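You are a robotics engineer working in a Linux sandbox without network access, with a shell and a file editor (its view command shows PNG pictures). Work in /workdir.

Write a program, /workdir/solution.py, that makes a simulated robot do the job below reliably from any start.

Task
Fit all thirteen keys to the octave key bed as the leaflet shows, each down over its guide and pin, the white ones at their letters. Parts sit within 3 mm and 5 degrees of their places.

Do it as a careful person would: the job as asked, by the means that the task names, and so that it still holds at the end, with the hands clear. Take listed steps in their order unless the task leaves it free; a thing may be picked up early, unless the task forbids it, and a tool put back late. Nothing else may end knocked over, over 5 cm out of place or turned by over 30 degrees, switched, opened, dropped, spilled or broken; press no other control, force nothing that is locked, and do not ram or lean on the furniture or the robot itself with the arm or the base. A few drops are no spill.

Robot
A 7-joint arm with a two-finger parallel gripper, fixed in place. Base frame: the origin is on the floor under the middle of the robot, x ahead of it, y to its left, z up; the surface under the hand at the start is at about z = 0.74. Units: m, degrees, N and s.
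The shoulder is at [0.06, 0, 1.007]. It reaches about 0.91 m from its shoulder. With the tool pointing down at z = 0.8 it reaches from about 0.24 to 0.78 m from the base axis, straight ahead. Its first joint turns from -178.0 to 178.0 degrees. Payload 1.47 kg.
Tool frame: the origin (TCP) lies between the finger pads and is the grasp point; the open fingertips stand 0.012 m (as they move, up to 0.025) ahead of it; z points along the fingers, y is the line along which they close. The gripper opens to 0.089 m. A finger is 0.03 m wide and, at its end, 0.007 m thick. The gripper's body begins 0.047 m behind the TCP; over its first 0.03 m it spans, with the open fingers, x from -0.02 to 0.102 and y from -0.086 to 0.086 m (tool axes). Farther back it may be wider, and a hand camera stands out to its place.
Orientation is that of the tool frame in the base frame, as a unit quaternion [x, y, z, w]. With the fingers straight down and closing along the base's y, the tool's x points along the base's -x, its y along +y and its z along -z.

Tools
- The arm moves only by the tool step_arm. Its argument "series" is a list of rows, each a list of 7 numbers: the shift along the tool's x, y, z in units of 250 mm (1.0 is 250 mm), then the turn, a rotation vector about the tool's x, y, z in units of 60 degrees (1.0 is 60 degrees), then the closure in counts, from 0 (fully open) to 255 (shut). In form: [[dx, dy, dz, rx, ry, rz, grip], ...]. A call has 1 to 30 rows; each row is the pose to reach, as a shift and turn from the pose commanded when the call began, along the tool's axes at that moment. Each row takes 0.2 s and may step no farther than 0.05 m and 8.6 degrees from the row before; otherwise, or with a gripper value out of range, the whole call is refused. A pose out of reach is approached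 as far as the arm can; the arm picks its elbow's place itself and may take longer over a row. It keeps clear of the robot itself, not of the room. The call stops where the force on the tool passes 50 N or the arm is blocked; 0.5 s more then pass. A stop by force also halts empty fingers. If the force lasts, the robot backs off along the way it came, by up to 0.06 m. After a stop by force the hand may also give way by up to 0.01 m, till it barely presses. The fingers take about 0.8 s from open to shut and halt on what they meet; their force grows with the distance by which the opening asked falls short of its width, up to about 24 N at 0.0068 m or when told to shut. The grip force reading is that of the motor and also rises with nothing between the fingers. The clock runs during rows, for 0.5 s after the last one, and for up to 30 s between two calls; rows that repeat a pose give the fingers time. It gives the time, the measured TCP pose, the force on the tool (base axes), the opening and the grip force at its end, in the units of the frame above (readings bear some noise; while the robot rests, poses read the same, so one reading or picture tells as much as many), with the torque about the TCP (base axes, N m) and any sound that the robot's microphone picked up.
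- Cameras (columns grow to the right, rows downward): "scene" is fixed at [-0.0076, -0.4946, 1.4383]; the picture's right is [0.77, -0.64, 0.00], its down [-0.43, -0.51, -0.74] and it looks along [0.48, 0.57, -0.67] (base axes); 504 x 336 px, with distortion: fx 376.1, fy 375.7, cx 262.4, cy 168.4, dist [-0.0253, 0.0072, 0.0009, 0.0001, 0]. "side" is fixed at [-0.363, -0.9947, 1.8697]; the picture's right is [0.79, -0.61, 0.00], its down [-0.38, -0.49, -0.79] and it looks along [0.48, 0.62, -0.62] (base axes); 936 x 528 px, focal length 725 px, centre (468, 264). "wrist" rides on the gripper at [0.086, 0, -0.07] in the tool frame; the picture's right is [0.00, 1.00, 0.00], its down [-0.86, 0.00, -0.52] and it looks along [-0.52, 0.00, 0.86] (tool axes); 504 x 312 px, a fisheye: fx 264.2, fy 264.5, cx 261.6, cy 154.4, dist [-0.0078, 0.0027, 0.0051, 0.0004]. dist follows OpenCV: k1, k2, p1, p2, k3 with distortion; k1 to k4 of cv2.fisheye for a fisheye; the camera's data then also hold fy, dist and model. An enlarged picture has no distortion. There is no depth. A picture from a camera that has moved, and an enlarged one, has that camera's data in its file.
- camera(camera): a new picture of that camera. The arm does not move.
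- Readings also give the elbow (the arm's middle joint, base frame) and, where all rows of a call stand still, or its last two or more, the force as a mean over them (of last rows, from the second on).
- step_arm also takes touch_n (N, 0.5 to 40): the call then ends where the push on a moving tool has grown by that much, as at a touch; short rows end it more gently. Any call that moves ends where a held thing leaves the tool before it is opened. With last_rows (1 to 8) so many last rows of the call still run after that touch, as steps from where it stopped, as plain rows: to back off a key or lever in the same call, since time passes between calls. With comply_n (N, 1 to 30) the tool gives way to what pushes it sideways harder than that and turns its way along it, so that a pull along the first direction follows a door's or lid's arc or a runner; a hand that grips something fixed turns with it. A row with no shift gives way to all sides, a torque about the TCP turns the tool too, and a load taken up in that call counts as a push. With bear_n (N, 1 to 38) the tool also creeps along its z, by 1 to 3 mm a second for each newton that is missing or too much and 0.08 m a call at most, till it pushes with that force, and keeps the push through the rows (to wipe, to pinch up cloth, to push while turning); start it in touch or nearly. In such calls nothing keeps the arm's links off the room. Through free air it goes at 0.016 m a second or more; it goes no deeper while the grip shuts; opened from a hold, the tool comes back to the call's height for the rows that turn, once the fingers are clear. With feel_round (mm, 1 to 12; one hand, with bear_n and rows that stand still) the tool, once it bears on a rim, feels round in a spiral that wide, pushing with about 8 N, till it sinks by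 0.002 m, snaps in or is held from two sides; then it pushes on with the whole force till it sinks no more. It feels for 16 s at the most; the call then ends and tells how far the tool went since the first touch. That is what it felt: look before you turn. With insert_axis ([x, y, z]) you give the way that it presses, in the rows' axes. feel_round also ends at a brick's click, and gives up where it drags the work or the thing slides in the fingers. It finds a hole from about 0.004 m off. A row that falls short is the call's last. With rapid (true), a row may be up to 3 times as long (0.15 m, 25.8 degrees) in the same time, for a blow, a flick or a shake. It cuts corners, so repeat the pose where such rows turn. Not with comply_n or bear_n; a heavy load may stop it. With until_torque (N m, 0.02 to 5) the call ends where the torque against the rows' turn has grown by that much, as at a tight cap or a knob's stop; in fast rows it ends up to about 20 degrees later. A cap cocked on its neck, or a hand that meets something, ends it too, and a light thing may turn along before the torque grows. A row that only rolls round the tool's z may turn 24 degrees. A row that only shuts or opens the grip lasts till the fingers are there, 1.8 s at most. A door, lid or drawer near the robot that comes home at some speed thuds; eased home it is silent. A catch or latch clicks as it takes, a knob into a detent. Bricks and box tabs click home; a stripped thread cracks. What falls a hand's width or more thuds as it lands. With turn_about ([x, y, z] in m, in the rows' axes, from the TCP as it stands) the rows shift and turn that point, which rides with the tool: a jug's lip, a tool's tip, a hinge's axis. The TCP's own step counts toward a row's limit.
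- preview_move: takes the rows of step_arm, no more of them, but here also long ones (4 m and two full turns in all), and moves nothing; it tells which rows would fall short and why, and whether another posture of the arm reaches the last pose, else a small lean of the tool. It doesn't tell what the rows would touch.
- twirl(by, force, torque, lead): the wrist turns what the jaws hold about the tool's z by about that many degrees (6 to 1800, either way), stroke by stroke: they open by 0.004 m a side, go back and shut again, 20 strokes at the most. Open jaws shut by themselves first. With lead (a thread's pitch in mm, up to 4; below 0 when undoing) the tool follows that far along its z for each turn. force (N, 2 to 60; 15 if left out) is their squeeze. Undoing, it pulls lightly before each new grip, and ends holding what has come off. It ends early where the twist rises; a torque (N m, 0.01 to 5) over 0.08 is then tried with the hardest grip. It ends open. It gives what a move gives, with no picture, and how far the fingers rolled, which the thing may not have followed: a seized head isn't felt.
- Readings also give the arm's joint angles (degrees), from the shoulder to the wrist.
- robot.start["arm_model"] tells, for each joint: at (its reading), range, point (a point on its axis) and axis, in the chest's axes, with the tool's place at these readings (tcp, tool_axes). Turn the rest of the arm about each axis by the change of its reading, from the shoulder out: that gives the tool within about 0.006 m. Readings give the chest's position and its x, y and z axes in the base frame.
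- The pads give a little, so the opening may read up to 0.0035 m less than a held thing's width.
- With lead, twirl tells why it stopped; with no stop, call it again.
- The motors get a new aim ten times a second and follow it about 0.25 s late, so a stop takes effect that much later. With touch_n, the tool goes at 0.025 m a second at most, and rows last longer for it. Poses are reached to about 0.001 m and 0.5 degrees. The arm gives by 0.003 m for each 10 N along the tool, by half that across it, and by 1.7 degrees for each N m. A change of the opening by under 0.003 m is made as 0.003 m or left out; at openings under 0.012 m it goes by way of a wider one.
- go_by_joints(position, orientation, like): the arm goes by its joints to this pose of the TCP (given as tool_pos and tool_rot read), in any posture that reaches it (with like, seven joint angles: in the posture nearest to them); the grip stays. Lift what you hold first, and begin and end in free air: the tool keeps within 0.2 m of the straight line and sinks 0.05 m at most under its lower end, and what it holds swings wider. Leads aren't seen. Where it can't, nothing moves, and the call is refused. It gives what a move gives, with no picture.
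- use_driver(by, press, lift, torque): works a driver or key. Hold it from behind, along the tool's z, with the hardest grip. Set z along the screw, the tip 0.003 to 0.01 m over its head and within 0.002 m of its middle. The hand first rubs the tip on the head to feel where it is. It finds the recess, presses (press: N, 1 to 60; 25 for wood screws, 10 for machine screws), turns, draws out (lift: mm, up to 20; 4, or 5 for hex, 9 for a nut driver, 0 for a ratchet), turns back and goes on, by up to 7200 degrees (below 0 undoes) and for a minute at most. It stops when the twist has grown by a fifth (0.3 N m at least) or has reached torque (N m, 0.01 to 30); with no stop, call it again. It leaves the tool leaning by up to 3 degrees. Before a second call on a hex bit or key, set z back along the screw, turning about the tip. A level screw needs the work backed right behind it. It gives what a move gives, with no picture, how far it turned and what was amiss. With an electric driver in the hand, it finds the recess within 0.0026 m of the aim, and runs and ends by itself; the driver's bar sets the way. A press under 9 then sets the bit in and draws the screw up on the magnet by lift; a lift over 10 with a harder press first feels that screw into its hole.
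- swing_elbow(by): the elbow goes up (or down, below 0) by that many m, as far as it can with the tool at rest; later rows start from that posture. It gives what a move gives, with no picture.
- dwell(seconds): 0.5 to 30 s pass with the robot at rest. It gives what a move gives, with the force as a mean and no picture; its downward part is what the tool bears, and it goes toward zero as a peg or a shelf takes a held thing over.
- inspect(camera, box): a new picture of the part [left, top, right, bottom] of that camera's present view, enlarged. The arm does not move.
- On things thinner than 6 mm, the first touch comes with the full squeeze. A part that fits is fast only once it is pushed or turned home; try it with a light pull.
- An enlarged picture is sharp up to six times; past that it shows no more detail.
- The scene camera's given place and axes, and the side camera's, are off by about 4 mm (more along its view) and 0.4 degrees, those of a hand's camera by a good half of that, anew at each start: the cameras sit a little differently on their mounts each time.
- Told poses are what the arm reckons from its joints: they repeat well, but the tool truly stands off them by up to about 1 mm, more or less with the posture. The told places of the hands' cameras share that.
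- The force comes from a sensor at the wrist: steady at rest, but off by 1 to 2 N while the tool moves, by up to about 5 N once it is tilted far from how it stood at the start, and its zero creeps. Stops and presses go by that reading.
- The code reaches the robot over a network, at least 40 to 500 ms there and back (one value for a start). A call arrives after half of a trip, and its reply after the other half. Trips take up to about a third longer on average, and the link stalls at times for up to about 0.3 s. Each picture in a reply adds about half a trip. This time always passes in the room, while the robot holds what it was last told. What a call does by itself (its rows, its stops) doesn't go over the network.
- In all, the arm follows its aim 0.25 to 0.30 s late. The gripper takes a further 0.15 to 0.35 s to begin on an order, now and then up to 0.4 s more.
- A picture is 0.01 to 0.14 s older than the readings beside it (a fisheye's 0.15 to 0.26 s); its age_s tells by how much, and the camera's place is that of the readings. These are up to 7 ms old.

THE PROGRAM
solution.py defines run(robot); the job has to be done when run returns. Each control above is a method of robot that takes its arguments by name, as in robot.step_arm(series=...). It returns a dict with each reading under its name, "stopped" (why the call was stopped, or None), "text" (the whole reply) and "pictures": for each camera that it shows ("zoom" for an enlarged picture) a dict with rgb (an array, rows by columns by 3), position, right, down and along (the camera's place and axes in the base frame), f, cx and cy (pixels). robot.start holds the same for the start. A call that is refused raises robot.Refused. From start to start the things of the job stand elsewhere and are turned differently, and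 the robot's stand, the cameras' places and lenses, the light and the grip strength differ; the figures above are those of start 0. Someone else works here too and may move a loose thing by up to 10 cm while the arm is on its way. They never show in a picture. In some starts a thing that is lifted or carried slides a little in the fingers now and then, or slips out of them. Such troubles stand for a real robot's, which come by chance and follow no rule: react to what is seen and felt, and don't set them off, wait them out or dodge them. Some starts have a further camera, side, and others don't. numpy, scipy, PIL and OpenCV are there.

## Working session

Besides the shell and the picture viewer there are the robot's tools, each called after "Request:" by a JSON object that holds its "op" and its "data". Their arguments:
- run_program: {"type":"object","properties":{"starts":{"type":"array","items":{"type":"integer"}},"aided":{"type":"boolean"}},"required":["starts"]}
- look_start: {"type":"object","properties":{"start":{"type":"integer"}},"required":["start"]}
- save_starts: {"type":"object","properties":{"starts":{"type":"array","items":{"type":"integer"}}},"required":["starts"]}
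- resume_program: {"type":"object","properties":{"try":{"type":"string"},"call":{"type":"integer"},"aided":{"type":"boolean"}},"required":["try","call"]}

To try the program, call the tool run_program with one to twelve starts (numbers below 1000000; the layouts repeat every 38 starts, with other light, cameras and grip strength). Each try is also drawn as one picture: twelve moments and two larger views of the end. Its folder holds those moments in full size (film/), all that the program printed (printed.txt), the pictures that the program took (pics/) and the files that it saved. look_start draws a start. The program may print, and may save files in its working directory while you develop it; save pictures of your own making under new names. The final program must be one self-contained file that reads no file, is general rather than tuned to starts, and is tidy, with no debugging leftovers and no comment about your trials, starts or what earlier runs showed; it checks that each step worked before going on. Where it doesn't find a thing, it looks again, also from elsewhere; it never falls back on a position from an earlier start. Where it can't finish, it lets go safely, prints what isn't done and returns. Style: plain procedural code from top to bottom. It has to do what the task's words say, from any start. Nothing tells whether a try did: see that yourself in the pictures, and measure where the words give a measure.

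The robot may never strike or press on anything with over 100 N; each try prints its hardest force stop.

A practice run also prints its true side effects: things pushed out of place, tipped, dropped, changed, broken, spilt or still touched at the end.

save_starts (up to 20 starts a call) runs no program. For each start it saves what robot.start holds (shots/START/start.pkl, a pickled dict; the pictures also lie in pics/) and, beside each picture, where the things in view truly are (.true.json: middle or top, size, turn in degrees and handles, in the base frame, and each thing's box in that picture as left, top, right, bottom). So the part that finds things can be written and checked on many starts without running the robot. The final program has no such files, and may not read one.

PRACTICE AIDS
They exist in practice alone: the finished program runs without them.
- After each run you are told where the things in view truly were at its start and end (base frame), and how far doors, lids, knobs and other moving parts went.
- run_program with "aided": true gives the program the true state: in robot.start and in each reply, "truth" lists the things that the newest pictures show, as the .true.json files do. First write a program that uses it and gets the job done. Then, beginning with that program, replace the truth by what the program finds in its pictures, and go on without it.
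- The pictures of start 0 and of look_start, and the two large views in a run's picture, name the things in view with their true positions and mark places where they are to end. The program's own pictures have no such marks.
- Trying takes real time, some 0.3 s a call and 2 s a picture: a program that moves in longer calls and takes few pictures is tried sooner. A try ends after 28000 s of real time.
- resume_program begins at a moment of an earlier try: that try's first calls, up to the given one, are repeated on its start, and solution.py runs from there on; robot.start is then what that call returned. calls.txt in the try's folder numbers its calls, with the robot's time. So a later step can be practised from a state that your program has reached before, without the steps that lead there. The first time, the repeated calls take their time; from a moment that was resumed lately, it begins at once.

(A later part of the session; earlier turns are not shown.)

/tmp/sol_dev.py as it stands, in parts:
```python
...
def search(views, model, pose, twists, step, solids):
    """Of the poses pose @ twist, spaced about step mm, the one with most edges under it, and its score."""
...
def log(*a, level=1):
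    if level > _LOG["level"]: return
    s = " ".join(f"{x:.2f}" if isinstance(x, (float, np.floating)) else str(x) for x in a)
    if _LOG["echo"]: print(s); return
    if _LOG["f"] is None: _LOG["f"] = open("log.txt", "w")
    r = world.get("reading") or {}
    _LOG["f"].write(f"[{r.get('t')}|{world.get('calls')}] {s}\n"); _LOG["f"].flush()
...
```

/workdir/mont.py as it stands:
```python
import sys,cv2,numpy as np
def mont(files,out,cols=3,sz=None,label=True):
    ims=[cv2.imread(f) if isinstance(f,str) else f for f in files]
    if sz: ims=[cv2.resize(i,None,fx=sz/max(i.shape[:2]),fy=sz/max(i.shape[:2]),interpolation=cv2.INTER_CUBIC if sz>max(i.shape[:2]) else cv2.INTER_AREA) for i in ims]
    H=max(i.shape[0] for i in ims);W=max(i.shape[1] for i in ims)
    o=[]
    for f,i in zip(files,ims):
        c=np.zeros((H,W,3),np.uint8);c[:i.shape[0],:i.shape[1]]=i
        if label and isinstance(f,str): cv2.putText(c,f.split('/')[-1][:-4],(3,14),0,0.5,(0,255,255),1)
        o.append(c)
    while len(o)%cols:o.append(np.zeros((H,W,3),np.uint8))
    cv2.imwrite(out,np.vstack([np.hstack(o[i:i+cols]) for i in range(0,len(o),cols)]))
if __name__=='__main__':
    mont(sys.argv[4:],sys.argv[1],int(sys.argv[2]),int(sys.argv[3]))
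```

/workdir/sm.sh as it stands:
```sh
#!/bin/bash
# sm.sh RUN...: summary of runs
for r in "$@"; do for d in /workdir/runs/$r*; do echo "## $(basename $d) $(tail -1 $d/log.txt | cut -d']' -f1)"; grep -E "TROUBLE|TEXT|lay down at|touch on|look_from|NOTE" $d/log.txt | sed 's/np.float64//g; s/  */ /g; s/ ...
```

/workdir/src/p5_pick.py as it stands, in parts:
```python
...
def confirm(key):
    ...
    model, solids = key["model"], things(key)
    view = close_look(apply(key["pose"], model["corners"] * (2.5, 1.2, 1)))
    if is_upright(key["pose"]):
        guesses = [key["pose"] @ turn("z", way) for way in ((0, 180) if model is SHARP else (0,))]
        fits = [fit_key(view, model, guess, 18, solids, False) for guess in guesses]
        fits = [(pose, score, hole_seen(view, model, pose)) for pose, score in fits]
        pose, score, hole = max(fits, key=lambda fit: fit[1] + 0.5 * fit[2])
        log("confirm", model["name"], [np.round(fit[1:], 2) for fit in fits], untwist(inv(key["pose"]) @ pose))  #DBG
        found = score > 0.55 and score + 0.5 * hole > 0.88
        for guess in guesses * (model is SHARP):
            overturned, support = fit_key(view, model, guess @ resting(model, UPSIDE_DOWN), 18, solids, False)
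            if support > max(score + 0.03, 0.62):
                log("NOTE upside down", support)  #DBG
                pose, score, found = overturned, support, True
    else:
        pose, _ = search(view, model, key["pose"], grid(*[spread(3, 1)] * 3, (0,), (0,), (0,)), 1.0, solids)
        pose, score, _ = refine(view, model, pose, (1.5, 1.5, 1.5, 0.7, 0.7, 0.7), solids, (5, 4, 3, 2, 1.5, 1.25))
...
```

Request:
{"op": "run_program", "data": {"starts": [64,66,38,39,40,41,44,46,48,51,52,53]}}

```text
start 64: the program ran to its end; ended at 647 s after 440 calls; force stops 0; side effects: none; picture: runs/027_start64/film.png
truly, at the start (base frame, m): octave key bed middle [0.369, 0.068, 0.762], turned -85.0 degrees; low c note key middle [0.336, -0.094, 0.75], turned -98.0 degrees; d note key middle [0.302, 0.248, 0.75], turned -103.0 degrees; e note key middle [0.521, -0.091, 0.75], turned -97.0 degrees; f note key middle [0.304, -0.214, 0.75], turned -117.0 degrees; g note key middle [0.511, 0.23, 0.75], turned -90.0 degrees; a note key middle [0.54, -0.237, 0.75], turned 103.0 degrees; b note key middle [0.304, 0.383, 0.75], turned -103.0 degrees; high c note key middle [0.575, 0.408, 0.75], turned 46.0 degrees; sharp key middle [0.438, 0.331, 0.755], turned 142.0 degrees; sharp key middle [0.331, 0.313, 0.755], turned 107.0 degrees; sharp key middle [0.5, -0.156, 0.755], turned -91.0 degrees; sharp key middle [0.503, -0.305, 0.755], turned 102.0 degrees; sharp key middle [0.312, -0.145, 0.755], turned -86.0 degrees
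truly, at the end (base frame, m): octave key bed middle [0.369, 0.068, 0.762], turned -85.0 degrees; low c note key middle [0.348, 0.149, 0.77], turned -85.0 degrees; d note key middle [0.35, 0.126, 0.77], turned -85.0 degrees; e note key middle [0.352, 0.103, 0.77], turned -85.0 degrees; f note key middle [0.355, 0.079, 0.77], turned -85.0 degrees; g note key middle [0.357, 0.055, 0.77], turned -85.0 degrees; a note key middle [0.358, 0.032, 0.77], turned -85.0 degrees; b note key middle [0.36, 0.009, 0.77], turned -85.0 degrees; high c note key middle [0.362, -0.015, 0.77], turned -85.0 degrees; sharp key middle [0.38, 0.073, 0.775], turned -85.0 degrees; sharp key middle [0.385, 0.019, 0.775], turned -85.0 degrees; sharp key middle [0.373, 0.142, 0.775], turned -85.0 degrees; sharp key middle [0.383, 0.046, 0.775], turned -85.0 degrees; sharp key middle [0.377, 0.114, 0.775], turned -85.0 degrees; key module leaflet middle [0.756, 0.134, 0.873], turned -88.0 degrees
truly, parts that move: notebook cover turns from 0 (shut) to 178 (open) degrees: -0 at the start, -0 to -0 on the way, -0 at the end

start 66: the program ran to its end; ended at 641 s after 413 calls; force stops 0; side effects: none; picture: runs/027_start66/film.png
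truly, at the start (base frame, m): octave key bed middle [0.3, 0.478, 0.762], turned -47.0 degrees; low c note key middle [0.318, 0.262, 0.75], turned -42.0 degrees; d note key middle [0.085, 0.497, 0.75], turned -43.0 degrees; e note key middle [0.509, 0.457, 0.75], turned -46.0 degrees; f note key middle [0.345, 0.134, 0.75], turned -139.0 degrees; g note key middle [0.235, 0.636, 0.75], turned -43.0 degrees; a note key middle [0.5, 0.307, 0.75], turned -45.0 degrees; b note key middle [0.001, 0.587, 0.75], turned -62.0 degrees; high c note key middle [0.112, 0.742, 0.75], turned -47.0 degrees; sharp key middle [0.258, 0.735, 0.755], turned -47.0 degrees; sharp key middle [0.008, 0.51, 0.755], turned -45.0 degrees; sharp key middle [0.541, 0.409, 0.755], turned -56.0 degrees; sharp key middle [0.522, 0.243, 0.755], turned -66.0 degrees; sharp key middle [0.386, 0.227, 0.755], turned -78.0 degrees
truly, at the end (base frame, m): octave key bed middle [0.3, 0.478, 0.762], turned -47.0 degrees; low c note key middle [0.234, 0.529, 0.77], turned -47.0 degrees; d note key middle [0.25, 0.512, 0.77], turned -47.0 degrees; e note key middle [0.266, 0.495, 0.77], turned -47.0 degrees; f note key middle [0.282, 0.477, 0.77], turned -48.0 degrees; g note key middle [0.298, 0.46, 0.77], turned -47.0 degrees; a note key middle [0.314, 0.442, 0.77], turned -47.0 degrees; b note key middle [0.33, 0.425, 0.77], turned -47.0 degrees; high c note key middle [0.346, 0.408, 0.77], turned -47.0 degrees; sharp key middle [0.343, 0.448, 0.775], turned -47.0 degrees; sharp key middle [0.325, 0.468, 0.775], turned -47.0 degrees; sharp key middle [0.306, 0.488, 0.775], turned -47.0 degrees; sharp key middle [0.278, 0.519, 0.775], turned -47.0 degrees; sharp key middle [0.259, 0.539, 0.775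], turned -47.0 degrees; key module leaflet middle [0.55, 0.696, 0.873], turned -44.0 degrees
truly, parts that move: notebook cover turns from 0 (shut) to 178 (open) degrees: -0 at the start, -0 to -0 on the way, -0 at the end

start 38: the program ran to its end; ended at 618 s after 437 calls; force stops 0; side effects: none; picture: runs/027_start38/film.png
truly, at the start (base frame, m): octave key bed middle [0.432, 0.077, 0.762], turned -79.0 degrees; low c note key middle [0.343, -0.092, 0.75], turned -86.0 degrees; d note key middle [0.311, 0.262, 0.75], turned -90.0 degrees; e note key middle [0.518, -0.089, 0.75], turned -86.0 degrees; f note key middle [0.301, -0.189, 0.75], turned 93.0 degrees; g note key middle [0.498, 0.248, 0.75], turned -85.0 degrees; a note key middle [0.531, -0.187, 0.75], turned -86.0 degrees; b note key middle [0.338, 0.399, 0.75], turned -142.0 degrees; high c note key middle [0.504, 0.414, 0.75], turned -122.0 degrees; sharp key middle [0.501, 0.32, 0.755], turned -65.0 degrees; sharp key middle [0.359, 0.302, 0.755], turned -97.0 degrees; sharp key middle [0.549, -0.146, 0.755], turned -94.0 degrees; sharp key middle [0.541, -0.254, 0.755], turned -77.0 degrees; sharp key middle [0.35, -0.143, 0.755], turned -82.0 degrees; key module leaflet middle [0.731, 0.073, 0.873], turned -90.0 degrees
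truly, at the end (base frame, m): octave key bed middle [0.432, 0.077, 0.762], turned -79.0 degrees; low c note key middle [0.402, 0.155, 0.77], turned -79.0 degrees; d note key middle [0.406, 0.133, 0.77], turned -79.0 degrees; e note key middle [0.411, 0.109, 0.77], turned -79.0 degrees; f note key middle [0.416, 0.086, 0.77], turned -79.0 degrees; g note key middle [0.421, 0.063, 0.77], turned -79.0 degrees; a note key middle [0.425, 0.04, 0.77], turned -78.0 degrees; b note key middle [0.43, 0.017, 0.77], turned -78.0 degrees; high c note key middle [0.434, -0.006, 0.77], turned -79.0 degrees; sharp key middle [0.453, 0.03, 0.775], turned -79.0 degrees; sharp key middle [0.442, 0.083, 0.775], turned -79.0 degrees; sharp key middle [0.447, 0.056, 0.775], turned -79.0 degrees; sharp key middle [0.428, 0.151, 0.775], turned -79.0 degrees; sharp key middle [0.434, 0.124, 0.775], turned -79.0 degrees; key module leaflet middle [0.731, 0.073, 0.873], turned -90.0 degrees
truly, parts that move: notebook cover turns from 0 (shut) to 178 (open) degrees: -0 at the start, -0 to -0 on the way, -0 at the end

start 39: the program ran to its end; ended at 712 s after 409 calls; force stops 0; side effects: none; picture: runs/027_start39/film.png
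truly, at the start (base frame, m): octave key bed middle [0.326, 0.423, 0.762], turned -52.0 degrees; low c note key middle [0.375, 0.235, 0.75], turned -49.0 degrees; d note key middle [0.12, 0.441, 0.75], turned -46.0 degrees; e note key middle [0.51, 0.384, 0.75], turned -45.0 degrees; f note key middle [0.444, 0.122, 0.75], turned 152.0 degrees; g note key middle [0.269, 0.629, 0.75], turned 135.0 degrees; a note key middle [0.558, 0.265, 0.75], turned 137.0 degrees; b note key middle [0.067, 0.638, 0.75], turned -37.0 degrees; high c note key middle [0.187, 0.764, 0.75], turned 68.0 degrees; sharp key middle [0.145, 0.644, 0.755], turned -52.0 degrees; sharp key middle [0.067, 0.518, 0.755], turned 137.0 degrees; sharp key middle [0.525, 0.33, 0.755], turned -47.0 degrees; sharp key middle [0.687, 0.337, 0.755], turned -77.0 degrees; sharp key middle [0.416, 0.206, 0.755], turned 147.0 degrees
truly, at the end (base frame, m): octave key bed middle [0.326, 0.423, 0.762], turned -52.0 degrees; low c note key middle [0.264, 0.48, 0.77], turned -53.0 degrees; d note key middle [0.279, 0.461, 0.77], turned -53.0 degrees; e note key middle [0.293, 0.442, 0.77], turned -52.0 degrees; f note key middle [0.307, 0.424, 0.77], turned -52.0 degrees; g note key middle [0.322, 0.405, 0.77], turned -52.0 degrees; a note key middle [0.336, 0.386, 0.77], turned -52.0 degrees; b note key middle [0.351, 0.367, 0.77], turned -52.0 degrees; high c note key middle [0.365, 0.349, 0.77], turned -53.0 degrees; sharp key middle [0.29, 0.487, 0.775], turned -53.0 degrees; sharp key middle [0.307, 0.464, 0.775], turned -52.0 degrees; sharp key middle [0.332, 0.432, 0.775], turned -52.0 degrees; sharp key middle [0.348, 0.411, 0.775], turned -52.0 degrees; sharp key middle [0.365, 0.39, 0.775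], turned -52.0 degrees; key module leaflet middle [0.58, 0.637, 0.873], turned -46.0 degrees
truly, parts that move: notebook cover turns from 0 (shut) to 178 (open) degrees: -0 at the start, -0 to -0 on the way, -0 at the end

start 40: the program ran to its end; ended at 670 s after 382 calls; force stops 0; side effects: none; picture: runs/027_start40/film.png
truly, at the start (base frame, m): octave key bed middle [0.43, 0.409, 0.762], turned 139.0 degrees; low c note key middle [0.343, 0.215, 0.75], turned 13.0 degrees; d note key middle [0.22, 0.328, 0.75], turned -124.0 degrees; e note key middle [0.556, 0.301, 0.75], turned -49.0 degrees; f note key middle [0.539, 0.13, 0.75], turned -42.0 degrees; g note key middle [0.279, 0.476, 0.75], turned -38.0 degrees; a note key middle [0.664, 0.262, 0.75], turned -52.0 degrees; b note key middle [0.121, 0.5, 0.75], turned 140.0 degrees; high c note key middle [0.235, 0.689, 0.75], turned -25.0 degrees; sharp key middle [0.323, 0.632, 0.755], turned -41.0 degrees; sharp key middle [0.145, 0.447, 0.755], turned -39.0 degrees; sharp key middle [0.629, 0.312, 0.755], turned -51.0 degrees; sharp key middle [0.616, 0.106, 0.755], turned -20.0 degrees; sharp key middle [0.432, 0.112, 0.755], turned -26.0 degrees
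truly, at the end (base frame, m): octave key bed middle [0.43, 0.409, 0.762], turned 139.0 degrees; low c note key middle [0.501, 0.365, 0.77], turned 139.0 degrees; d note key middle [0.483, 0.38, 0.77], turned 138.0 degrees; e note key middle [0.465, 0.396, 0.77], turned 139.0 degrees; f note key middle [0.448, 0.411, 0.77], turned 139.0 degrees; g note key middle [0.43, 0.427, 0.77], turned 139.0 degrees; a note key middle [0.413, 0.443, 0.77], turned 139.0 degrees; b note key middle [0.395, 0.458, 0.77], turned 139.0 degrees; high c note key middle [0.377, 0.474, 0.77], turned 139.0 degrees; sharp key middle [0.456, 0.371, 0.775], turned 139.0 degrees; sharp key middle [0.405, 0.416, 0.775], turned 138.0 degrees; sharp key middle [0.385, 0.434, 0.775], turned 139.0 degrees; sharp key middle [0.477, 0.352, 0.775], turned 138.0 degrees; sharp key middle [0.425, 0.398, 0.775], turned 138.0 degrees; key module leaflet middle [0.595, 0.625, 0.873], turned -39.0 degrees
truly, parts that move: notebook cover turns from 0 (shut) to 178 (open) degrees: -0 at the start, -0 to -0 on the way, -0 at the end

start 41: the program ran to its end; ended at 646 s after 449 calls; force stops 0; side effects: none; picture: runs/027_start41/film.png
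truly, at the start (base frame, m): octave key bed middle [0.311, 0.434, 0.762], turned -47.0 degrees; low c note key middle [0.341, 0.249, 0.75], turned -46.0 degrees; d note key middle [0.123, 0.47, 0.75], turned -38.0 degrees; e note key middle [0.474, 0.358, 0.75], turned -32.0 degrees; f note key middle [0.462, 0.139, 0.75], turned -28.0 degrees; g note key middle [0.278, 0.635, 0.75], turned -37.0 degrees; a note key middle [0.58, 0.301, 0.75], turned -42.0 degrees; b note key middle [0.039, 0.618, 0.75], turned 179.0 degrees; high c note key middle [0.175, 0.743, 0.75], turned -53.0 degrees; sharp key middle [0.21, 0.661, 0.755], turned -57.0 degrees; sharp key middle [0.105, 0.551, 0.755], turned -42.0 degrees; sharp key middle [0.586, 0.387, 0.755], turned -39.0 degrees; sharp key middle [0.629, 0.239, 0.755], turned -57.0 degrees; sharp key middle [0.409, 0.222, 0.755], turned -27.0 degrees
truly, at the end (base frame, m): octave key bed middle [0.311, 0.434, 0.762], turned -47.0 degrees; low c note key middle [0.245, 0.485, 0.77], turned -47.0 degrees; d note key middle [0.261, 0.468, 0.77], turned -46.0 degrees; e note key middle [0.277, 0.45, 0.77], turned -47.0 degrees; f note key middle [0.293, 0.433, 0.77], turned -47.0 degrees; g note key middle [0.31, 0.416, 0.77], turned -47.0 degrees; a note key middle [0.326, 0.399, 0.77], turned -47.0 degrees; b note key middle [0.342, 0.382, 0.77], turned -47.0 degrees; high c note key middle [0.358, 0.365, 0.77], turned -47.0 degrees; sharp key middle [0.317, 0.445, 0.775], turned -47.0 degrees; sharp key middle [0.335, 0.425, 0.775], turned -47.0 degrees; sharp key middle [0.354, 0.405, 0.775], turned -47.0 degrees; sharp key middle [0.27, 0.495, 0.775], turned -47.0 degrees; sharp key middle [0.289, 0.474, 0.775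], turned -47.0 degrees; key module leaflet middle [0.481, 0.747, 0.873], turned -54.0 degrees
truly, parts that move: notebook cover turns from 0 (shut) to 178 (open) degrees: -0 at the start, -0 to -0 on the way, -0 at the end

start 44: the program ran to its end; ended at 696 s after 436 calls; force stops 0; side effects: none; picture: runs/027_start44/film.png
truly, at the start (base frame, m): octave key bed middle [0.456, 0.023, 0.762], turned -10.0 degrees; low c note key middle [0.388, -0.148, 0.75], turned -90.0 degrees; d note key middle [0.396, 0.215, 0.75], turned -90.0 degrees; e note key middle [0.581, -0.141, 0.75], turned -84.0 degrees; f note key middle [0.403, -0.255, 0.75], turned -110.0 degrees; g note key middle [0.572, 0.199, 0.75], turned -83.0 degrees; a note key middle [0.579, -0.241, 0.75], turned 94.0 degrees; b note key middle [0.372, 0.33, 0.75], turned 81.0 degrees; high c note key middle [0.73, 0.324, 0.75], turned -76.0 degrees; sharp key middle [0.569, 0.29, 0.755], turned 61.0 degrees; sharp key middle [0.38, 0.261, 0.755], turned -96.0 degrees; sharp key middle [0.601, -0.192, 0.755], turned -94.0 degrees; sharp key middle [0.639, -0.317, 0.755], turned -113.0 degrees; sharp key middle [0.373, -0.195, 0.755], turned -90.0 degrees; notebook cover middle [0.597, -0.593, 0.767], turned to -0.0 degrees (shut 0.0, open 178.0); blue notebook middle [0.597, -0.592, 0.758], turned -92.0 degrees
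truly, at the end (base frame, m): octave key bed middle [0.456, 0.023, 0.762], turned -10.0 degrees; low c note key middle [0.373, 0.023, 0.77], turned -10.0 degrees; d note key middle [0.396, 0.019, 0.77], turned -9.0 degrees; e note key middle [0.419, 0.015, 0.77], turned -10.0 degrees; f note key middle [0.442, 0.011, 0.77], turned -10.0 degrees; g note key middle [0.465, 0.007, 0.77], turned -9.0 degrees; a note key middle [0.489, 0.003, 0.77], turned -10.0 degrees; b note key middle [0.512, -0.001, 0.77], turned -9.0 degrees; high c note key middle [0.536, -0.005, 0.77], turned -10.0 degrees; sharp key middle [0.481, 0.03, 0.775], turned -10.0 degrees; sharp key middle [0.386, 0.046, 0.775], turned -10.0 degrees; sharp key middle [0.508, 0.025, 0.775], turned -10.0 degrees; sharp key middle [0.414, 0.041, 0.775], turned -9.0 degrees; sharp key middle [0.455, 0.034, 0.775], turned -10.0 degrees; key module leaflet middle [0.788, -0.011, 0.873], turned -87.0 degrees
truly, parts that move: notebook cover turns from 0 (shut) to 178 (open) degrees: -0 at the start, -0 to -0 on the way, -0 at the end

start 46: the program ran to its end; ended at 668 s after 399 calls; force stops 0; side effects: none; picture: runs/027_start46/film.png
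truly, at the start (base frame, m): octave key bed middle [0.355, 0.482, 0.762], turned 130.0 degrees; low c note key middle [0.288, 0.28, 0.75], turned 72.0 degrees; d note key middle [0.096, 0.464, 0.75], turned -47.0 degrees; e note key middle [0.456, 0.352, 0.75], turned -44.0 degrees; f note key middle [0.48, 0.118, 0.75], turned 157.0 degrees; g note key middle [0.253, 0.632, 0.75], turned -44.0 degrees; a note key middle [0.606, 0.333, 0.75], turned -41.0 degrees; b note key middle [0.032, 0.61, 0.75], turned 111.0 degrees; high c note key middle [0.181, 0.728, 0.75], turned -48.0 degrees; sharp key middle [0.18, 0.638, 0.755], turned -32.0 degrees; sharp key middle [0.053, 0.484, 0.755], turned -42.0 degrees; sharp key middle [0.511, 0.326, 0.755], turned -71.0 degrees; sharp key middle [0.628, 0.25, 0.755], turned -69.0 degrees; sharp key middle [0.38, 0.209, 0.755], turned -27.0 degrees
truly, at the end (base frame, m): octave key bed middle [0.355, 0.482, 0.762], turned 130.0 degrees; low c note key middle [0.419, 0.428, 0.77], turned 130.0 degrees; d note key middle [0.404, 0.446, 0.77], turned 130.0 degrees; e note key middle [0.389, 0.464, 0.77], turned 130.0 degrees; f note key middle [0.374, 0.482, 0.77], turned 130.0 degrees; g note key middle [0.358, 0.5, 0.77], turned 130.0 degrees; a note key middle [0.343, 0.518, 0.77], turned 130.0 degrees; b note key middle [0.328, 0.536, 0.77], turned 130.0 degrees; high c note key middle [0.312, 0.554, 0.77], turned 130.0 degrees; sharp key middle [0.349, 0.472, 0.775], turned 130.0 degrees; sharp key middle [0.331, 0.493, 0.775], turned 130.0 degrees; sharp key middle [0.394, 0.419, 0.775], turned 130.0 degrees; sharp key middle [0.376, 0.441, 0.775], turned 130.0 degrees; sharp key middle [0.314, 0.513, 0.775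], turned 130.0 degrees; key module leaflet middle [0.588, 0.637, 0.873], turned -47.0 degrees
truly, parts that move: notebook cover turns from 0 (shut) to 178 (open) degrees: -0 at the start, -0 to -0 on the way, -0 at the end

start 48: the program ran to its end; ended at 715 s after 480 calls; force stops 0; side effects: none; picture: runs/027_start48/film.png
truly, at the start (base frame, m): octave key bed middle [0.465, 0.028, 0.762], turned -87.0 degrees; low c note key middle [0.322, -0.13, 0.75], turned -82.0 degrees; d note key middle [0.344, 0.195, 0.75], turned -77.0 degrees; e note key middle [0.492, -0.137, 0.75], turned -92.0 degrees; f note key middle [0.332, -0.277, 0.75], turned -30.0 degrees; g note key middle [0.556, 0.208, 0.75], turned -86.0 degrees; a note key middle [0.517, -0.23, 0.75], turned -83.0 degrees; b note key middle [0.316, 0.318, 0.75], turned 65.0 degrees; high c note key middle [0.555, 0.319, 0.75], turned -112.0 degrees; sharp key middle [0.565, 0.249, 0.755], turned -89.0 degrees; sharp key middle [0.361, 0.246, 0.755], turned -93.0 degrees; sharp key middle [0.5, -0.178, 0.755], turned -94.0 degrees; sharp key middle [0.66, -0.201, 0.755], turned -111.0 degrees; sharp key middle [0.352, -0.18, 0.755], turned -86.0 degrees; notebook cover middle [0.547, -0.593, 0.767], turned to -0.0 degrees (shut 0.0, open 178.0); blue notebook middle [0.547, -0.592, 0.758], turned -92.0 degrees
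truly, at the end (base frame, m): octave key bed middle [0.465, 0.028, 0.762], turned -87.0 degrees; low c note key middle [0.447, 0.109, 0.77], turned -87.0 degrees; d note key middle [0.448, 0.086, 0.77], turned -87.0 degrees; e note key middle [0.45, 0.063, 0.77], turned -87.0 degrees; f note key middle [0.451, 0.039, 0.77], turned -87.0 degrees; g note key middle [0.452, 0.015, 0.77], turned -87.0 degrees; a note key middle [0.454, -0.008, 0.77], turned -87.0 degrees; b note key middle [0.455, -0.032, 0.77], turned -87.0 degrees; high c note key middle [0.456, -0.056, 0.77], turned -87.0 degrees; sharp key middle [0.473, 0.101, 0.775], turned -87.0 degrees; sharp key middle [0.48, -0.023, 0.775], turned -87.0 degrees; sharp key middle [0.476, 0.032, 0.775], turned -87.0 degrees; sharp key middle [0.477, 0.005, 0.775], turned -87.0 degrees; sharp key middle [0.475, 0.073, 0.775], turned -87.0 degrees; key module leaflet middle [0.765, 0.076, 0.873], turned -96.0 degrees
truly, parts that move: notebook cover turns from 0 (shut) to 178 (open) degrees: -0 at the start, -0 to -0 on the way, -0 at the end

start 51: the program ran to its end; ended at 820 s after 461 calls; force stops 0; side effects: none; picture: runs/027_start51/film.png
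truly, at the start (base frame, m): octave key bed middle [0.517, -0.032, 0.762], turned -92.0 degrees; low c note key middle [0.389, -0.184, 0.75], turned -87.0 degrees; d note key middle [0.373, 0.124, 0.75], turned -84.0 degrees; e note key middle [0.563, -0.182, 0.75], turned -91.0 degrees; f note key middle [0.4, -0.308, 0.75], turned -89.0 degrees; g note key middle [0.567, 0.134, 0.75], turned -90.0 degrees; a note key middle [0.567, -0.289, 0.75], turned -68.0 degrees; b note key middle [0.383, 0.317, 0.75], turned -96.0 degrees; high c note key middle [0.601, 0.257, 0.75], turned -87.0 degrees; sharp key middle [0.482, 0.183, 0.755], turned -90.0 degrees; sharp key middle [0.38, 0.221, 0.755], turned 160.0 degrees; sharp key middle [0.569, -0.227, 0.755], turned 92.0 degrees; sharp key middle [0.719, -0.289, 0.755], turned 77.0 degrees; sharp key middle [0.381, -0.245, 0.755], turned 57.0 degrees
truly, at the end (base frame, m): octave key bed middle [0.517, -0.032, 0.762], turned -92.0 degrees; low c note key middle [0.506, 0.051, 0.77], turned -92.0 degrees; d note key middle [0.505, 0.028, 0.77], turned -92.0 degrees; e note key middle [0.504, 0.004, 0.77], turned -92.0 degrees; f note key middle [0.503, -0.019, 0.77], turned -92.0 degrees; g note key middle [0.503, -0.043, 0.77], turned -92.0 degrees; a note key middle [0.502, -0.066, 0.77], turned -92.0 degrees; b note key middle [0.501, -0.09, 0.77], turned -92.0 degrees; high c note key middle [0.5, -0.113, 0.77], turned -92.0 degrees; sharp key middle [0.527, -0.056, 0.775], turned -92.0 degrees; sharp key middle [0.53, 0.013, 0.775], turned -92.0 degrees; sharp key middle [0.531, 0.041, 0.775], turned -92.0 degrees; sharp key middle [0.526, -0.083, 0.775], turned -92.0 degrees; sharp key middle [0.528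, -0.028, 0.775], turned -92.0 degrees; key module leaflet middle [0.83, -0.032, 0.873], turned -94.0 degrees
truly, parts that move: notebook cover turns from 0 (shut) to 178 (open) degrees: -0 at the start, -0 to -0 on the way, -0 at the end

start 52: the program ran to its end; ended at 593 s after 410 calls; force stops 0; side effects: none; picture: runs/027_start52/film.png
truly, at the start (base frame, m): octave key bed middle [0.307, 0.518, 0.762], turned -43.0 degrees; low c note key middle [0.362, 0.334, 0.75], turned -38.0 degrees; d note key middle [0.112, 0.538, 0.75], turned -39.0 degrees; e note key middle [0.492, 0.471, 0.75], turned -35.0 degrees; f note key middle [0.435, 0.193, 0.75], turned -68.0 degrees; g note key middle [0.268, 0.686, 0.75], turned -40.0 degrees; a note key middle [0.552, 0.315, 0.75], turned -28.0 degrees; b note key middle [-0.013, 0.584, 0.75], turned -138.0 degrees; high c note key middle [0.109, 0.693, 0.75], turned 44.0 degrees; sharp key middle [0.261, 0.786, 0.755], turned -69.0 degrees; sharp key middle [0.072, 0.614, 0.755], turned -41.0 degrees; sharp key middle [0.549, 0.424, 0.755], turned -66.0 degrees; sharp key middle [0.607, 0.279, 0.755], turned -39.0 degrees; sharp key middle [0.421, 0.286, 0.755], turned -51.0 degrees
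truly, at the end (base frame, m): octave key bed middle [0.307, 0.518, 0.762], turned -43.0 degrees; low c note key middle [0.238, 0.565, 0.77], turned -44.0 degrees; d note key middle [0.255, 0.549, 0.77], turned -43.0 degrees; e note key middle [0.272, 0.533, 0.77], turned -43.0 degrees; f note key middle [0.289, 0.517, 0.77], turned -44.0 degrees; g note key middle [0.306, 0.5, 0.77], turned -43.0 degrees; a note key middle [0.323, 0.484, 0.77], turned -44.0 degrees; b note key middle [0.34, 0.468, 0.77], turned -43.0 degrees; high c note key middle [0.357, 0.451, 0.77], turned -43.0 degrees; sharp key middle [0.351, 0.491, 0.775], turned -44.0 degrees; sharp key middle [0.331, 0.51, 0.775], turned -44.0 degrees; sharp key middle [0.262, 0.576, 0.775], turned -44.0 degrees; sharp key middle [0.312, 0.528, 0.775], turned -43.0 degrees; sharp key middle [0.282, 0.557, 0.775], turned -43.0 degrees; key module leaflet middle [0.57, 0.676, 0.873], turned -48.0 degrees
truly, parts that move: notebook cover turns from 0 (shut) to 178 (open) degrees: -0 at the start, -0 to -0 on the way, -0 at the end

start 53: the program ran to its end; ended at 775 s after 522 calls; force stops 0; side effects: none; picture: runs/027_start53/film.png
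truly, at the start (base frame, m): octave key bed middle [0.536, 0.127, 0.762], turned -84.0 degrees; low c note key middle [0.352, 0.134, 0.75], turned 7.0 degrees; d note key middle [0.369, 0.295, 0.75], turned -105.0 degrees; e note key middle [0.582, -0.046, 0.75], turned -84.0 degrees; f note key middle [0.413, -0.213, 0.75], turned -94.0 degrees; g note key middle [0.575, 0.31, 0.75], turned -91.0 degrees; a note key middle [0.6, -0.128, 0.75], turned -93.0 degrees; b note key middle [0.458, 0.456, 0.75], turned -114.0 degrees; high c note key middle [0.737, 0.369, 0.75], turned -59.0 degrees; sharp key middle [0.501, 0.373, 0.755], turned -82.0 degrees; sharp key middle [0.372, 0.37, 0.755], turned -100.0 degrees; sharp key middle [0.596, -0.09, 0.755], turned -91.0 degrees; sharp key middle [0.592, -0.208, 0.755], turned 33.0 degrees; sharp key middle [0.383, -0.086, 0.755], turned -114.0 degrees
truly, at the end (base frame, m): octave key bed middle [0.536, 0.127, 0.762], turned -84.0 degrees; low c note key middle [0.514, 0.208, 0.77], turned -84.0 degrees; d note key middle [0.516, 0.184, 0.77], turned -84.0 degrees; e note key middle [0.519, 0.161, 0.77], turned -84.0 degrees; f note key middle [0.521, 0.137, 0.77], turned -84.0 degrees; g note key middle [0.524, 0.114, 0.77], turned -84.0 degrees; a note key middle [0.526, 0.091, 0.77], turned -84.0 degrees; b note key middle [0.528, 0.067, 0.77], turned -84.0 degrees; high c note key middle [0.531, 0.043, 0.77], turned -84.0 degrees; sharp key middle [0.552, 0.078, 0.775], turned -84.0 degrees; sharp key middle [0.547, 0.131, 0.775], turned -84.0 degrees; sharp key middle [0.55, 0.104, 0.775], turned -84.0 degrees; sharp key middle [0.54, 0.201, 0.775], turned -84.0 degrees; sharp key middle [0.543, 0.173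, 0.775], turned -84.0 degrees; key module leaflet middle [0.81, 0.058, 0.873], turned -84.0 degrees
truly, parts that move: notebook cover turns from 0 (shut) to 178 (open) degrees: -0 at the start, -0 to -0 on the way, -0 at the end
```

```bash
cd /workdir; N=16 W=110 ./sm.sh 027; cat runs/027_*/printed.txt | head
```

```text
## 027_start38 [617.8|437
[508.2|358] lay down at [413.11 256.96 739.43 0. 0. -53.96]
[563.5|397] lay down at [433.11 256.96 739.43 0. 0. -55.44]
## 027_start39 [711.6|409
[644.4|369] lay down at [226.5 563.26 738.3 0. 0. -61.47]
## 027_start40 [669.9|382
## 027_start41 [646.0|449
[355.2|254] TROUBLE the fingers did not close on the key
[370.1|264] TROUBLE the key slipped out of the fingers
[383.2|274] NOTE look round F 4 0.93 [479.9 221.35 739.66 -0.22 -0.76 -27.7 ]
[515.6|364] lay down at [192.15 554.73 739.9 0. 0. -58.4 ]
[540.6|378] TROUBLE the key slipped out of the fingers
[553.4|388] NOTE look round B 4 0.93 [188.3 557.6 739.24 0.54 1.13 -59.39]
## 027_start44 [695.5|436
[503.2|324] TEXT {'heard': 'thud'}
[503.2|324] TROUBLE the key slipped out of the fingers
[516.9|333] NOTE look round A 4 0.94 [574.89 -236.9 739.41 -0.45 0.45 133.63]
[627.9|395] TROUBLE the key slipped out of the fingers
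[639.8|405] NOTE look round high C 4 0.97 [669.29 287.96 739.69 0.31 0.65 -79.78]
## 027_start46 [667.4|399
## 027_start48 [714.7|480
[215.9|139] TROUBLE the key is not where it was
[230.1|150] NOTE look round sharp 4 0.74 [661.34 -201.23 739.48 0.21 0.03 -111.31]
[240.8|152] TROUBLE the key is not where it was
[255.3|163] NOTE look round sharp 4 0.72 [661.36 -201.27 739.81 0.08 -0.23 -111.23]
[266.1|165] TROUBLE the key is not where it was
[281.6|177] NOTE look round sharp 4 0.74 [661.34 -201.04 739.4 0.43 0.08 -111.4 ]
[449.3|295] TROUBLE the key slipped out of the fingers
[462.1|305] NOTE look round E 4 0.90 [492.56 -139.91 739.8 0.47 0.21 -90.89]
## 027_start51 [819.0|461
[312.2|165] lay down at [477.43 -251.8 739.19 0. 0. -76.1 ]
[599.9|338] TROUBLE the key is not where it was
[618.8|348] TROUBLE the key slipped out of the fingers
[634.6|358] NOTE look round A 4 0.84 [507.87 -369.03 739.6 -0.69 -0.79 -70.96]
[710.9|395] lay down at [497.43 148.2 739.19 0. 0. -71.28]
## 027_start52 [592.6|410
[251.4|161] lay down at [247.68 358.26 739.71 0. 0. 62.35]
## 027_start53 [774.6|522
[90.6|50] TROUBLE the key sits badly in the fingers
[90.6|50] lay down at [397.02 -13.64 739.64 0. 0. 42.68]
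[114.7|64] TROUBLE the key slipped out of the fingers
[144.0|83] NOTE look round sharp 4 0.94 [403.96 -29.06 738.55 0.39 0.39 37.32]
[212.1|122] TROUBLE the key sits badly in the fingers
[212.1|122] lay down at [417.02 -53.64 739.64 -0. -0. -98.54]
[272.6|164] TROUBLE the key sits badly in the fingers
[272.6|164] lay down at [417.02 -53.64 739.64 0. 0. 36.46]
[523.1|345] TROUBLE the key slipped out of the fingers
[544.5|360] NOTE look round F 4 0.97 [412.53 -212.78 739.75 -0.17 -0.16 -95.33]
[638.5|422] touch on the way down [0.01 0.01 -7.89 -0.03 0.04 -0.23]
[639.9|423] TROUBLE the fingers met something on the way to the key
[689.7|459] lay down at [517.02 306.36 739.64 0. 0. -56.16]
## 027_start64 [646.6|440
## 027_start66 [640.6|413
[241.9|148] TROUBLE the key is not where it was
[262.6|158] lay down at [160.73 658.25 740.07 0. 0. -53.7 ]
```

```bash
cd /workdir && grep -n -E "confirm|grip " runs/027_start48/log.txt | sed -n '10,28p' | cut -c1-200; python3 mont.py /tmp/m.png 4 480 $(grep -B1 "not where it was" runs/027_start48/log.txt | grep kept | sed 's/.*kept /runs\/027_start48\//; s/$/.jpg/')
```

```text
314:[174.9|109] grip sharp 0.00 [ -0.   -18.    38.17 127.28 127.28   0.  ] 21.50
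318:[177.5|111] confirm sharp [array([0.67, 0.98]), array([0.5 , 0.11])] [-1.78 -3.05 -0.54  0.02  0.    0.45]
319:[177.5|111] kept dbg/026_confirm
375:[213.1|137] grip sharp 0.00 [ -0.   -18.    38.17 127.28 127.28   0.  ] 21.50
379:[215.9|139] confirm sharp [array([0.54, 0.62]), array([0.6, 0. ])] [ 0.59 -1.   -0.46 -0.    0.    0.15]
380:[215.9|139] kept dbg/031_confirm
418:[230.1|150] grip sharp 0.00 [ -0.   -18.    38.17 127.28 127.28   0.  ] 21.50
422:[240.8|152] confirm sharp [array([0.5, 0.8]), array([0.51, 0.  ])] [ 0.18 -0.39 -0.71  0.01  0.01  0.19]
423:[240.8|152] kept dbg/037_confirm
462:[255.3|163] grip sharp 0.00 [ -0.   -18.    38.17 127.28 127.28   0.  ] 21.50
466:[266.1|165] confirm sharp [array([0.49, 0.75]), array([0.57, 0.04])] [ 0.56 -0.32 -0.72  0.01  0.    0.2 ]
467:[266.1|165] kept dbg/043_confirm
507:[281.6|177] grip sharp 0.00 [ -0.   -18.    38.17 127.28 127.28   0.  ] 21.50
511:[291.4|179] confirm sharp [array([0.59, 0.82]), array([0.57, 0.  ])] [ 0.54 -0.25 -0.35  0.    0.01  0.31]
512:[291.4|179] kept dbg/049_confirm
566:[326.3|204] grip sharp 0.00 [ -0.   -18.    38.17 127.28 127.28   0.  ] 21.50
572:[330.5|207] confirm sharp [array([0.67, 1.  ]), array([0.54, 0.  ])] [-0.26 -0.31 -0.32  0.04  0.01 -0.22]
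573:[330.5|207] kept dbg/054_confirm
631:[367.5|234] grip low C 0.00 [ -0.   -48.    36.9  127.28 127.28   0.  ] 32.60
```

View /tmp/m.png

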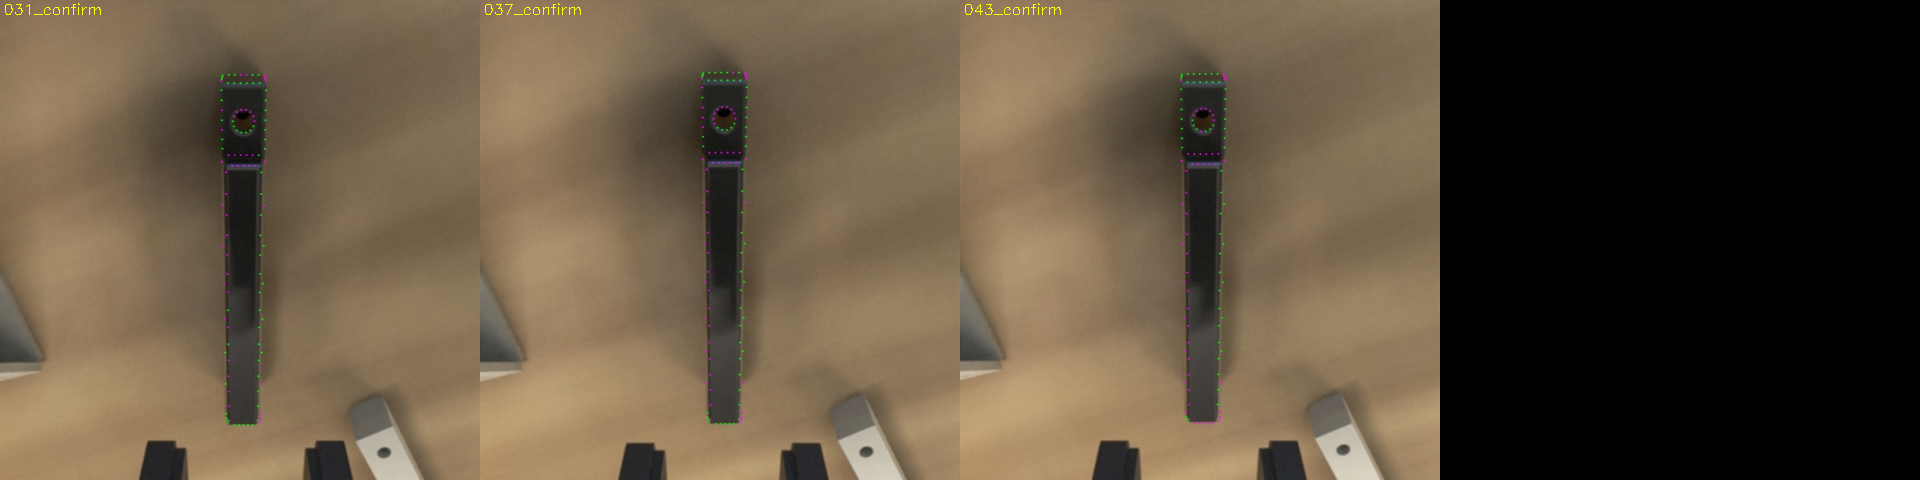

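```bash
cd /workdir && python3 - <<'E'
import glob,re
rows=[]
for f in sorted(glob.glob('runs/02[1-9]_start*/log.txt')):
    L=open(f).read().splitlines()
    for i,l in enumerate(L):
        m=re.search(r'confirm (sharp|[A-G]|low C|high C) \[(.*)\] (\[.*\])$',l)
        if not m: continue
        fits=[tuple(map(float,x.split(','))) for x in re.findall(r'array\(\[(.*?)\]\)',m.group(2))]
        if not fits: continue
        s,h=max(fits,key=lambda x:x[0]+.5*x[1])
        den='not where it was' in ' '.join(L[i+1:i+3])
        k=[x for x in L[i+1:i+3] if 'kept' in x]
        rows.append((m.group(1)=='sharp',round(s+.5*h,2),s,h,den,f[5:-8],k and k[0][-15:-8],m.group(3)))
for sharp in (True,False):
    R=sorted(r for r in rows if r[0]==sharp)
    print(sharp,len(R))
    for r in R:
        if r[2]>0 and r[1]<(1.0 if sharp else 1.05) and '026_start66' not in r[5]: print(*r[1:])
    print('zero',sum(r[2]==0 for r in R))
E
```

```text
True 338
0.84 0.59 0.5 True 026_start50 dbg/058 [-0.47 -0.37  0.53  0.   -0.01 -0.08]
0.85 0.54 0.62 True 027_start48 dbg/031 [ 0.59 -1.   -0.46 -0.    0.    0.15]
0.86 0.49 0.75 True 027_start48 dbg/043 [ 0.56 -0.32 -0.72  0.01  0.    0.2 ]
0.86 0.61 0.5 True 026_start50 dbg/056 [-0.36  0.37 -0.39 -0.04  0.02 -0.08]
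0.9 0.5 0.8 True 027_start48 dbg/037 [ 0.18 -0.39 -0.71  0.01  0.01  0.19]
0.9 0.65 0.5 False 021_start9 dbg/031 [ 0.22  0.17 -0.12 -0.04  0.01 -0.05]
0.93 0.62 0.62 False 026_start43 dbg/021 [-0.36 -0.78 -0.61  0.02 -0.01 -0.  ]
0.94 0.57 0.75 False 023_start10 dbg/025 [ 1.19  0.76  0.44 -0.02  0.   -0.25]
0.95 0.55 0.8 False 026_start69 dbg/020 [-0.58  0.06  0.22  0.01 -0.   -0.07]
0.95 0.64 0.62 False 026_start58 dbg/016 [-0.07  0.47 -0.   -0.02 -0.01 -0.02]
0.95 0.7 0.5 False 026_start45 dbg/015 [ 0.13 -0.46 -0.22  0.01  0.01  0.01]
0.96 0.6 0.72 False 023_start20 dbg/039 [ 0.79  1.18 -0.34 -0.01  0.    0.14]
0.96 0.71 0.5 False 026_start50 dbg/060 [-0.51 -1.28  0.24  0.02 -0.03 -0.07]
0.97 0.54 0.85 True 021_start3 dbg/019 [ 0.01  1.27  0.16 -0.02  0.01  0.19]
0.99 0.57 0.85 False 023_start15 dbg/016 [ 0.03 -0.43 -0.24  0.02 -0.01 -0.07]
0.99 0.57 0.85 False 027_start44 dbg/020 [ 0.14  0.55 -0.14 -0.    0.01  0.19]
0.99 0.59 0.8 False 021_start16 dbg/036 [ 0.24 -0.87 -0.14 -0.01  0.01  0.36]
zero 3
False 517
zero 7
```

```bash
cd /workdir && sed -i 's/found = score > 0.55 and score + 0.5 \* hole > 0.88/found = score > 0.42 and score + 0.5 * hole > 0.75/' src/p5_pick.py && for f in runs/02[3-9]_start*/log.txt; do grep -B6 "sits badly" $f | grep -E "in hand|SLID|hole|kept" | cut -c1-170 | sed "s|^|${f:5:11} |"; done | grep -v 026_start66
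```

```text
023_start23 [215.4|133] in hand sharp 0.64 95 [ 0.46  0.78 -0.02 -0.01  0.05 -0.1 ] free 0.76 [-0.08 -1.32 -1.82 -1.35 -0.02  0.01]
023_start23 [215.4|133] SLID 0.90 [  0.6   -3.8    3.84 -11.62   0.03   0.27]
023_start23 [215.4|133] hole 1.00
023_start23 [215.4|133] kept dbg/035_seat
024_start34 [216.3|118] in hand sharp 0.46 97 [ 0.01  1.35 -0.01 -0.01 -0.04 -0.06] free 0.80 [-0.03 -2.44 -2.06 -3.58 -0.02  0.05]
024_start34 [216.3|118] SLID 0.86 [ -0.05  -3.4    1.84 -10.78   0.01  -0.06]
024_start34 [216.3|118] hole 1.00
024_start34 [216.3|118] kept dbg/034_seat
027_start53 [90.6|50] in hand sharp 0.54 98 [ 0.23  0.83 -0.01 -0.01  0.01  0.13] free 0.74 [ 0.02 -2.37 -3.52 -2.91  0.03  0.05]
027_start53 [90.6|50] SLID 0.77 [ 0.14 -3.52  0.04 -9.1  -0.01  0.  ]
027_start53 [90.6|50] hole 1.00
027_start53 [90.6|50] kept dbg/017_seat
027_start53 [212.1|122] in hand sharp 0.37 97 [ 0.08 -0.09  0.    0.   -0.01 -0.52] free 0.45 [-0.    0.36  0.8   0.18  0.01 -0.25]
027_start53 [212.1|122] SLID 0.54 [  0.78   3.2   -9.05 -15.58  -0.16  -1.22]
027_start53 [212.1|122] hole 0.25
027_start53 [212.1|122] kept dbg/030_seat
027_start53 [272.6|164] in hand sharp 0.58 95 [ 0.22  0.71 -0.01 -0.01  0.05  0.12] free 0.73 [ 0.04 -1.77 -2.87 -3.37 -0.02 -0.13]
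027_start53 [272.6|164] SLID 0.79 [ 0.09 -2.94 -0.99 -8.64 -0.05 -0.25]
027_start53 [272.6|164] hole 1.00
027_start53 [272.6|164] kept dbg/038_seat
```

```bash
cd /workdir && python3 - <<'E'
import glob,re,numpy as np
S={True:[],False:[]};H={True:[],False:[]};B=[];Z={True:[],False:[]}
for f in sorted(glob.glob('runs/02[3-9]_start*/log.txt')):
    if '026_start6' in f and ('64' in f or '66' in f): continue
    L=open(f).read().splitlines();cur=None
    for i,l in enumerate(L):
        m=re.search(r'in hand (sharp|[A-G]|low C|high C) ([\d.]+)',l)
        if m: cur=[m.group(1)=='sharp',float(m.group(2))]
        m=re.search(r'SLID ([\d.]+)',l)
        if m: cur[1]=float(m.group(1))
        m=re.search(r'\] hole ([\d.]+)',l)
        if m: S[cur[0]].append(cur[1]);H[cur[0]].append(float(m.group(1)))
        m=re.search(r'bed from here ([\d.]+) (\d+)',l)
        if m and int(m.group(2))>45: B.append(float(m.group(1)))
        m=re.search(r'seated (.*?) \[(.*?)\]',l)
        if m: Z['sharp' in m.group(1)].append(max(map(float,m.group(2).split(','))))
np.set_printoptions(precision=2,suppress=True,linewidth=200)
for k in (True,False):
    print(k,len(S[k]),'key',np.sort(S[k])[:14],'hole',np.sort(H[k])[:14]);print('  seated',len(Z[k]),np.sort(Z[k])[:14])
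print('bed',len(B),np.sort(B)[:14])
E
```

```text
True 699 key [0.54 0.66 0.66 0.67 0.67 0.68 0.69 0.69 0.69 0.69 0.7  0.7  0.7  0.7 ] hole [0.25 0.6  0.6  0.65 0.68 0.68 0.68 0.68 0.7  0.7  0.7  0.72 0.72 0.72]
  seated 460 [0.66 0.68 0.69 0.69 0.69 0.7  0.7  0.71 0.71 0.71 0.71 0.71 0.71 0.71]
False 1104 key [0.73 0.74 0.76 0.76 0.76 0.77 0.77 0.78 0.78 0.78 0.78 0.78 0.79 0.79] hole [0.5 0.5 0.5 0.5 0.5 0.5 0.5 0.5 0.5 0.5 0.5 0.5 0.5 0.5]
  seated 738 [0.69 0.73 0.79 0.8  0.8  0.8  0.8  0.81 0.81 0.82 0.82 0.82 0.83 0.83]
bed 1488 [0.62 0.63 0.64 0.66 0.66 0.66 0.67 0.67 0.67 0.67 0.68 0.68 0.68 0.69]
```

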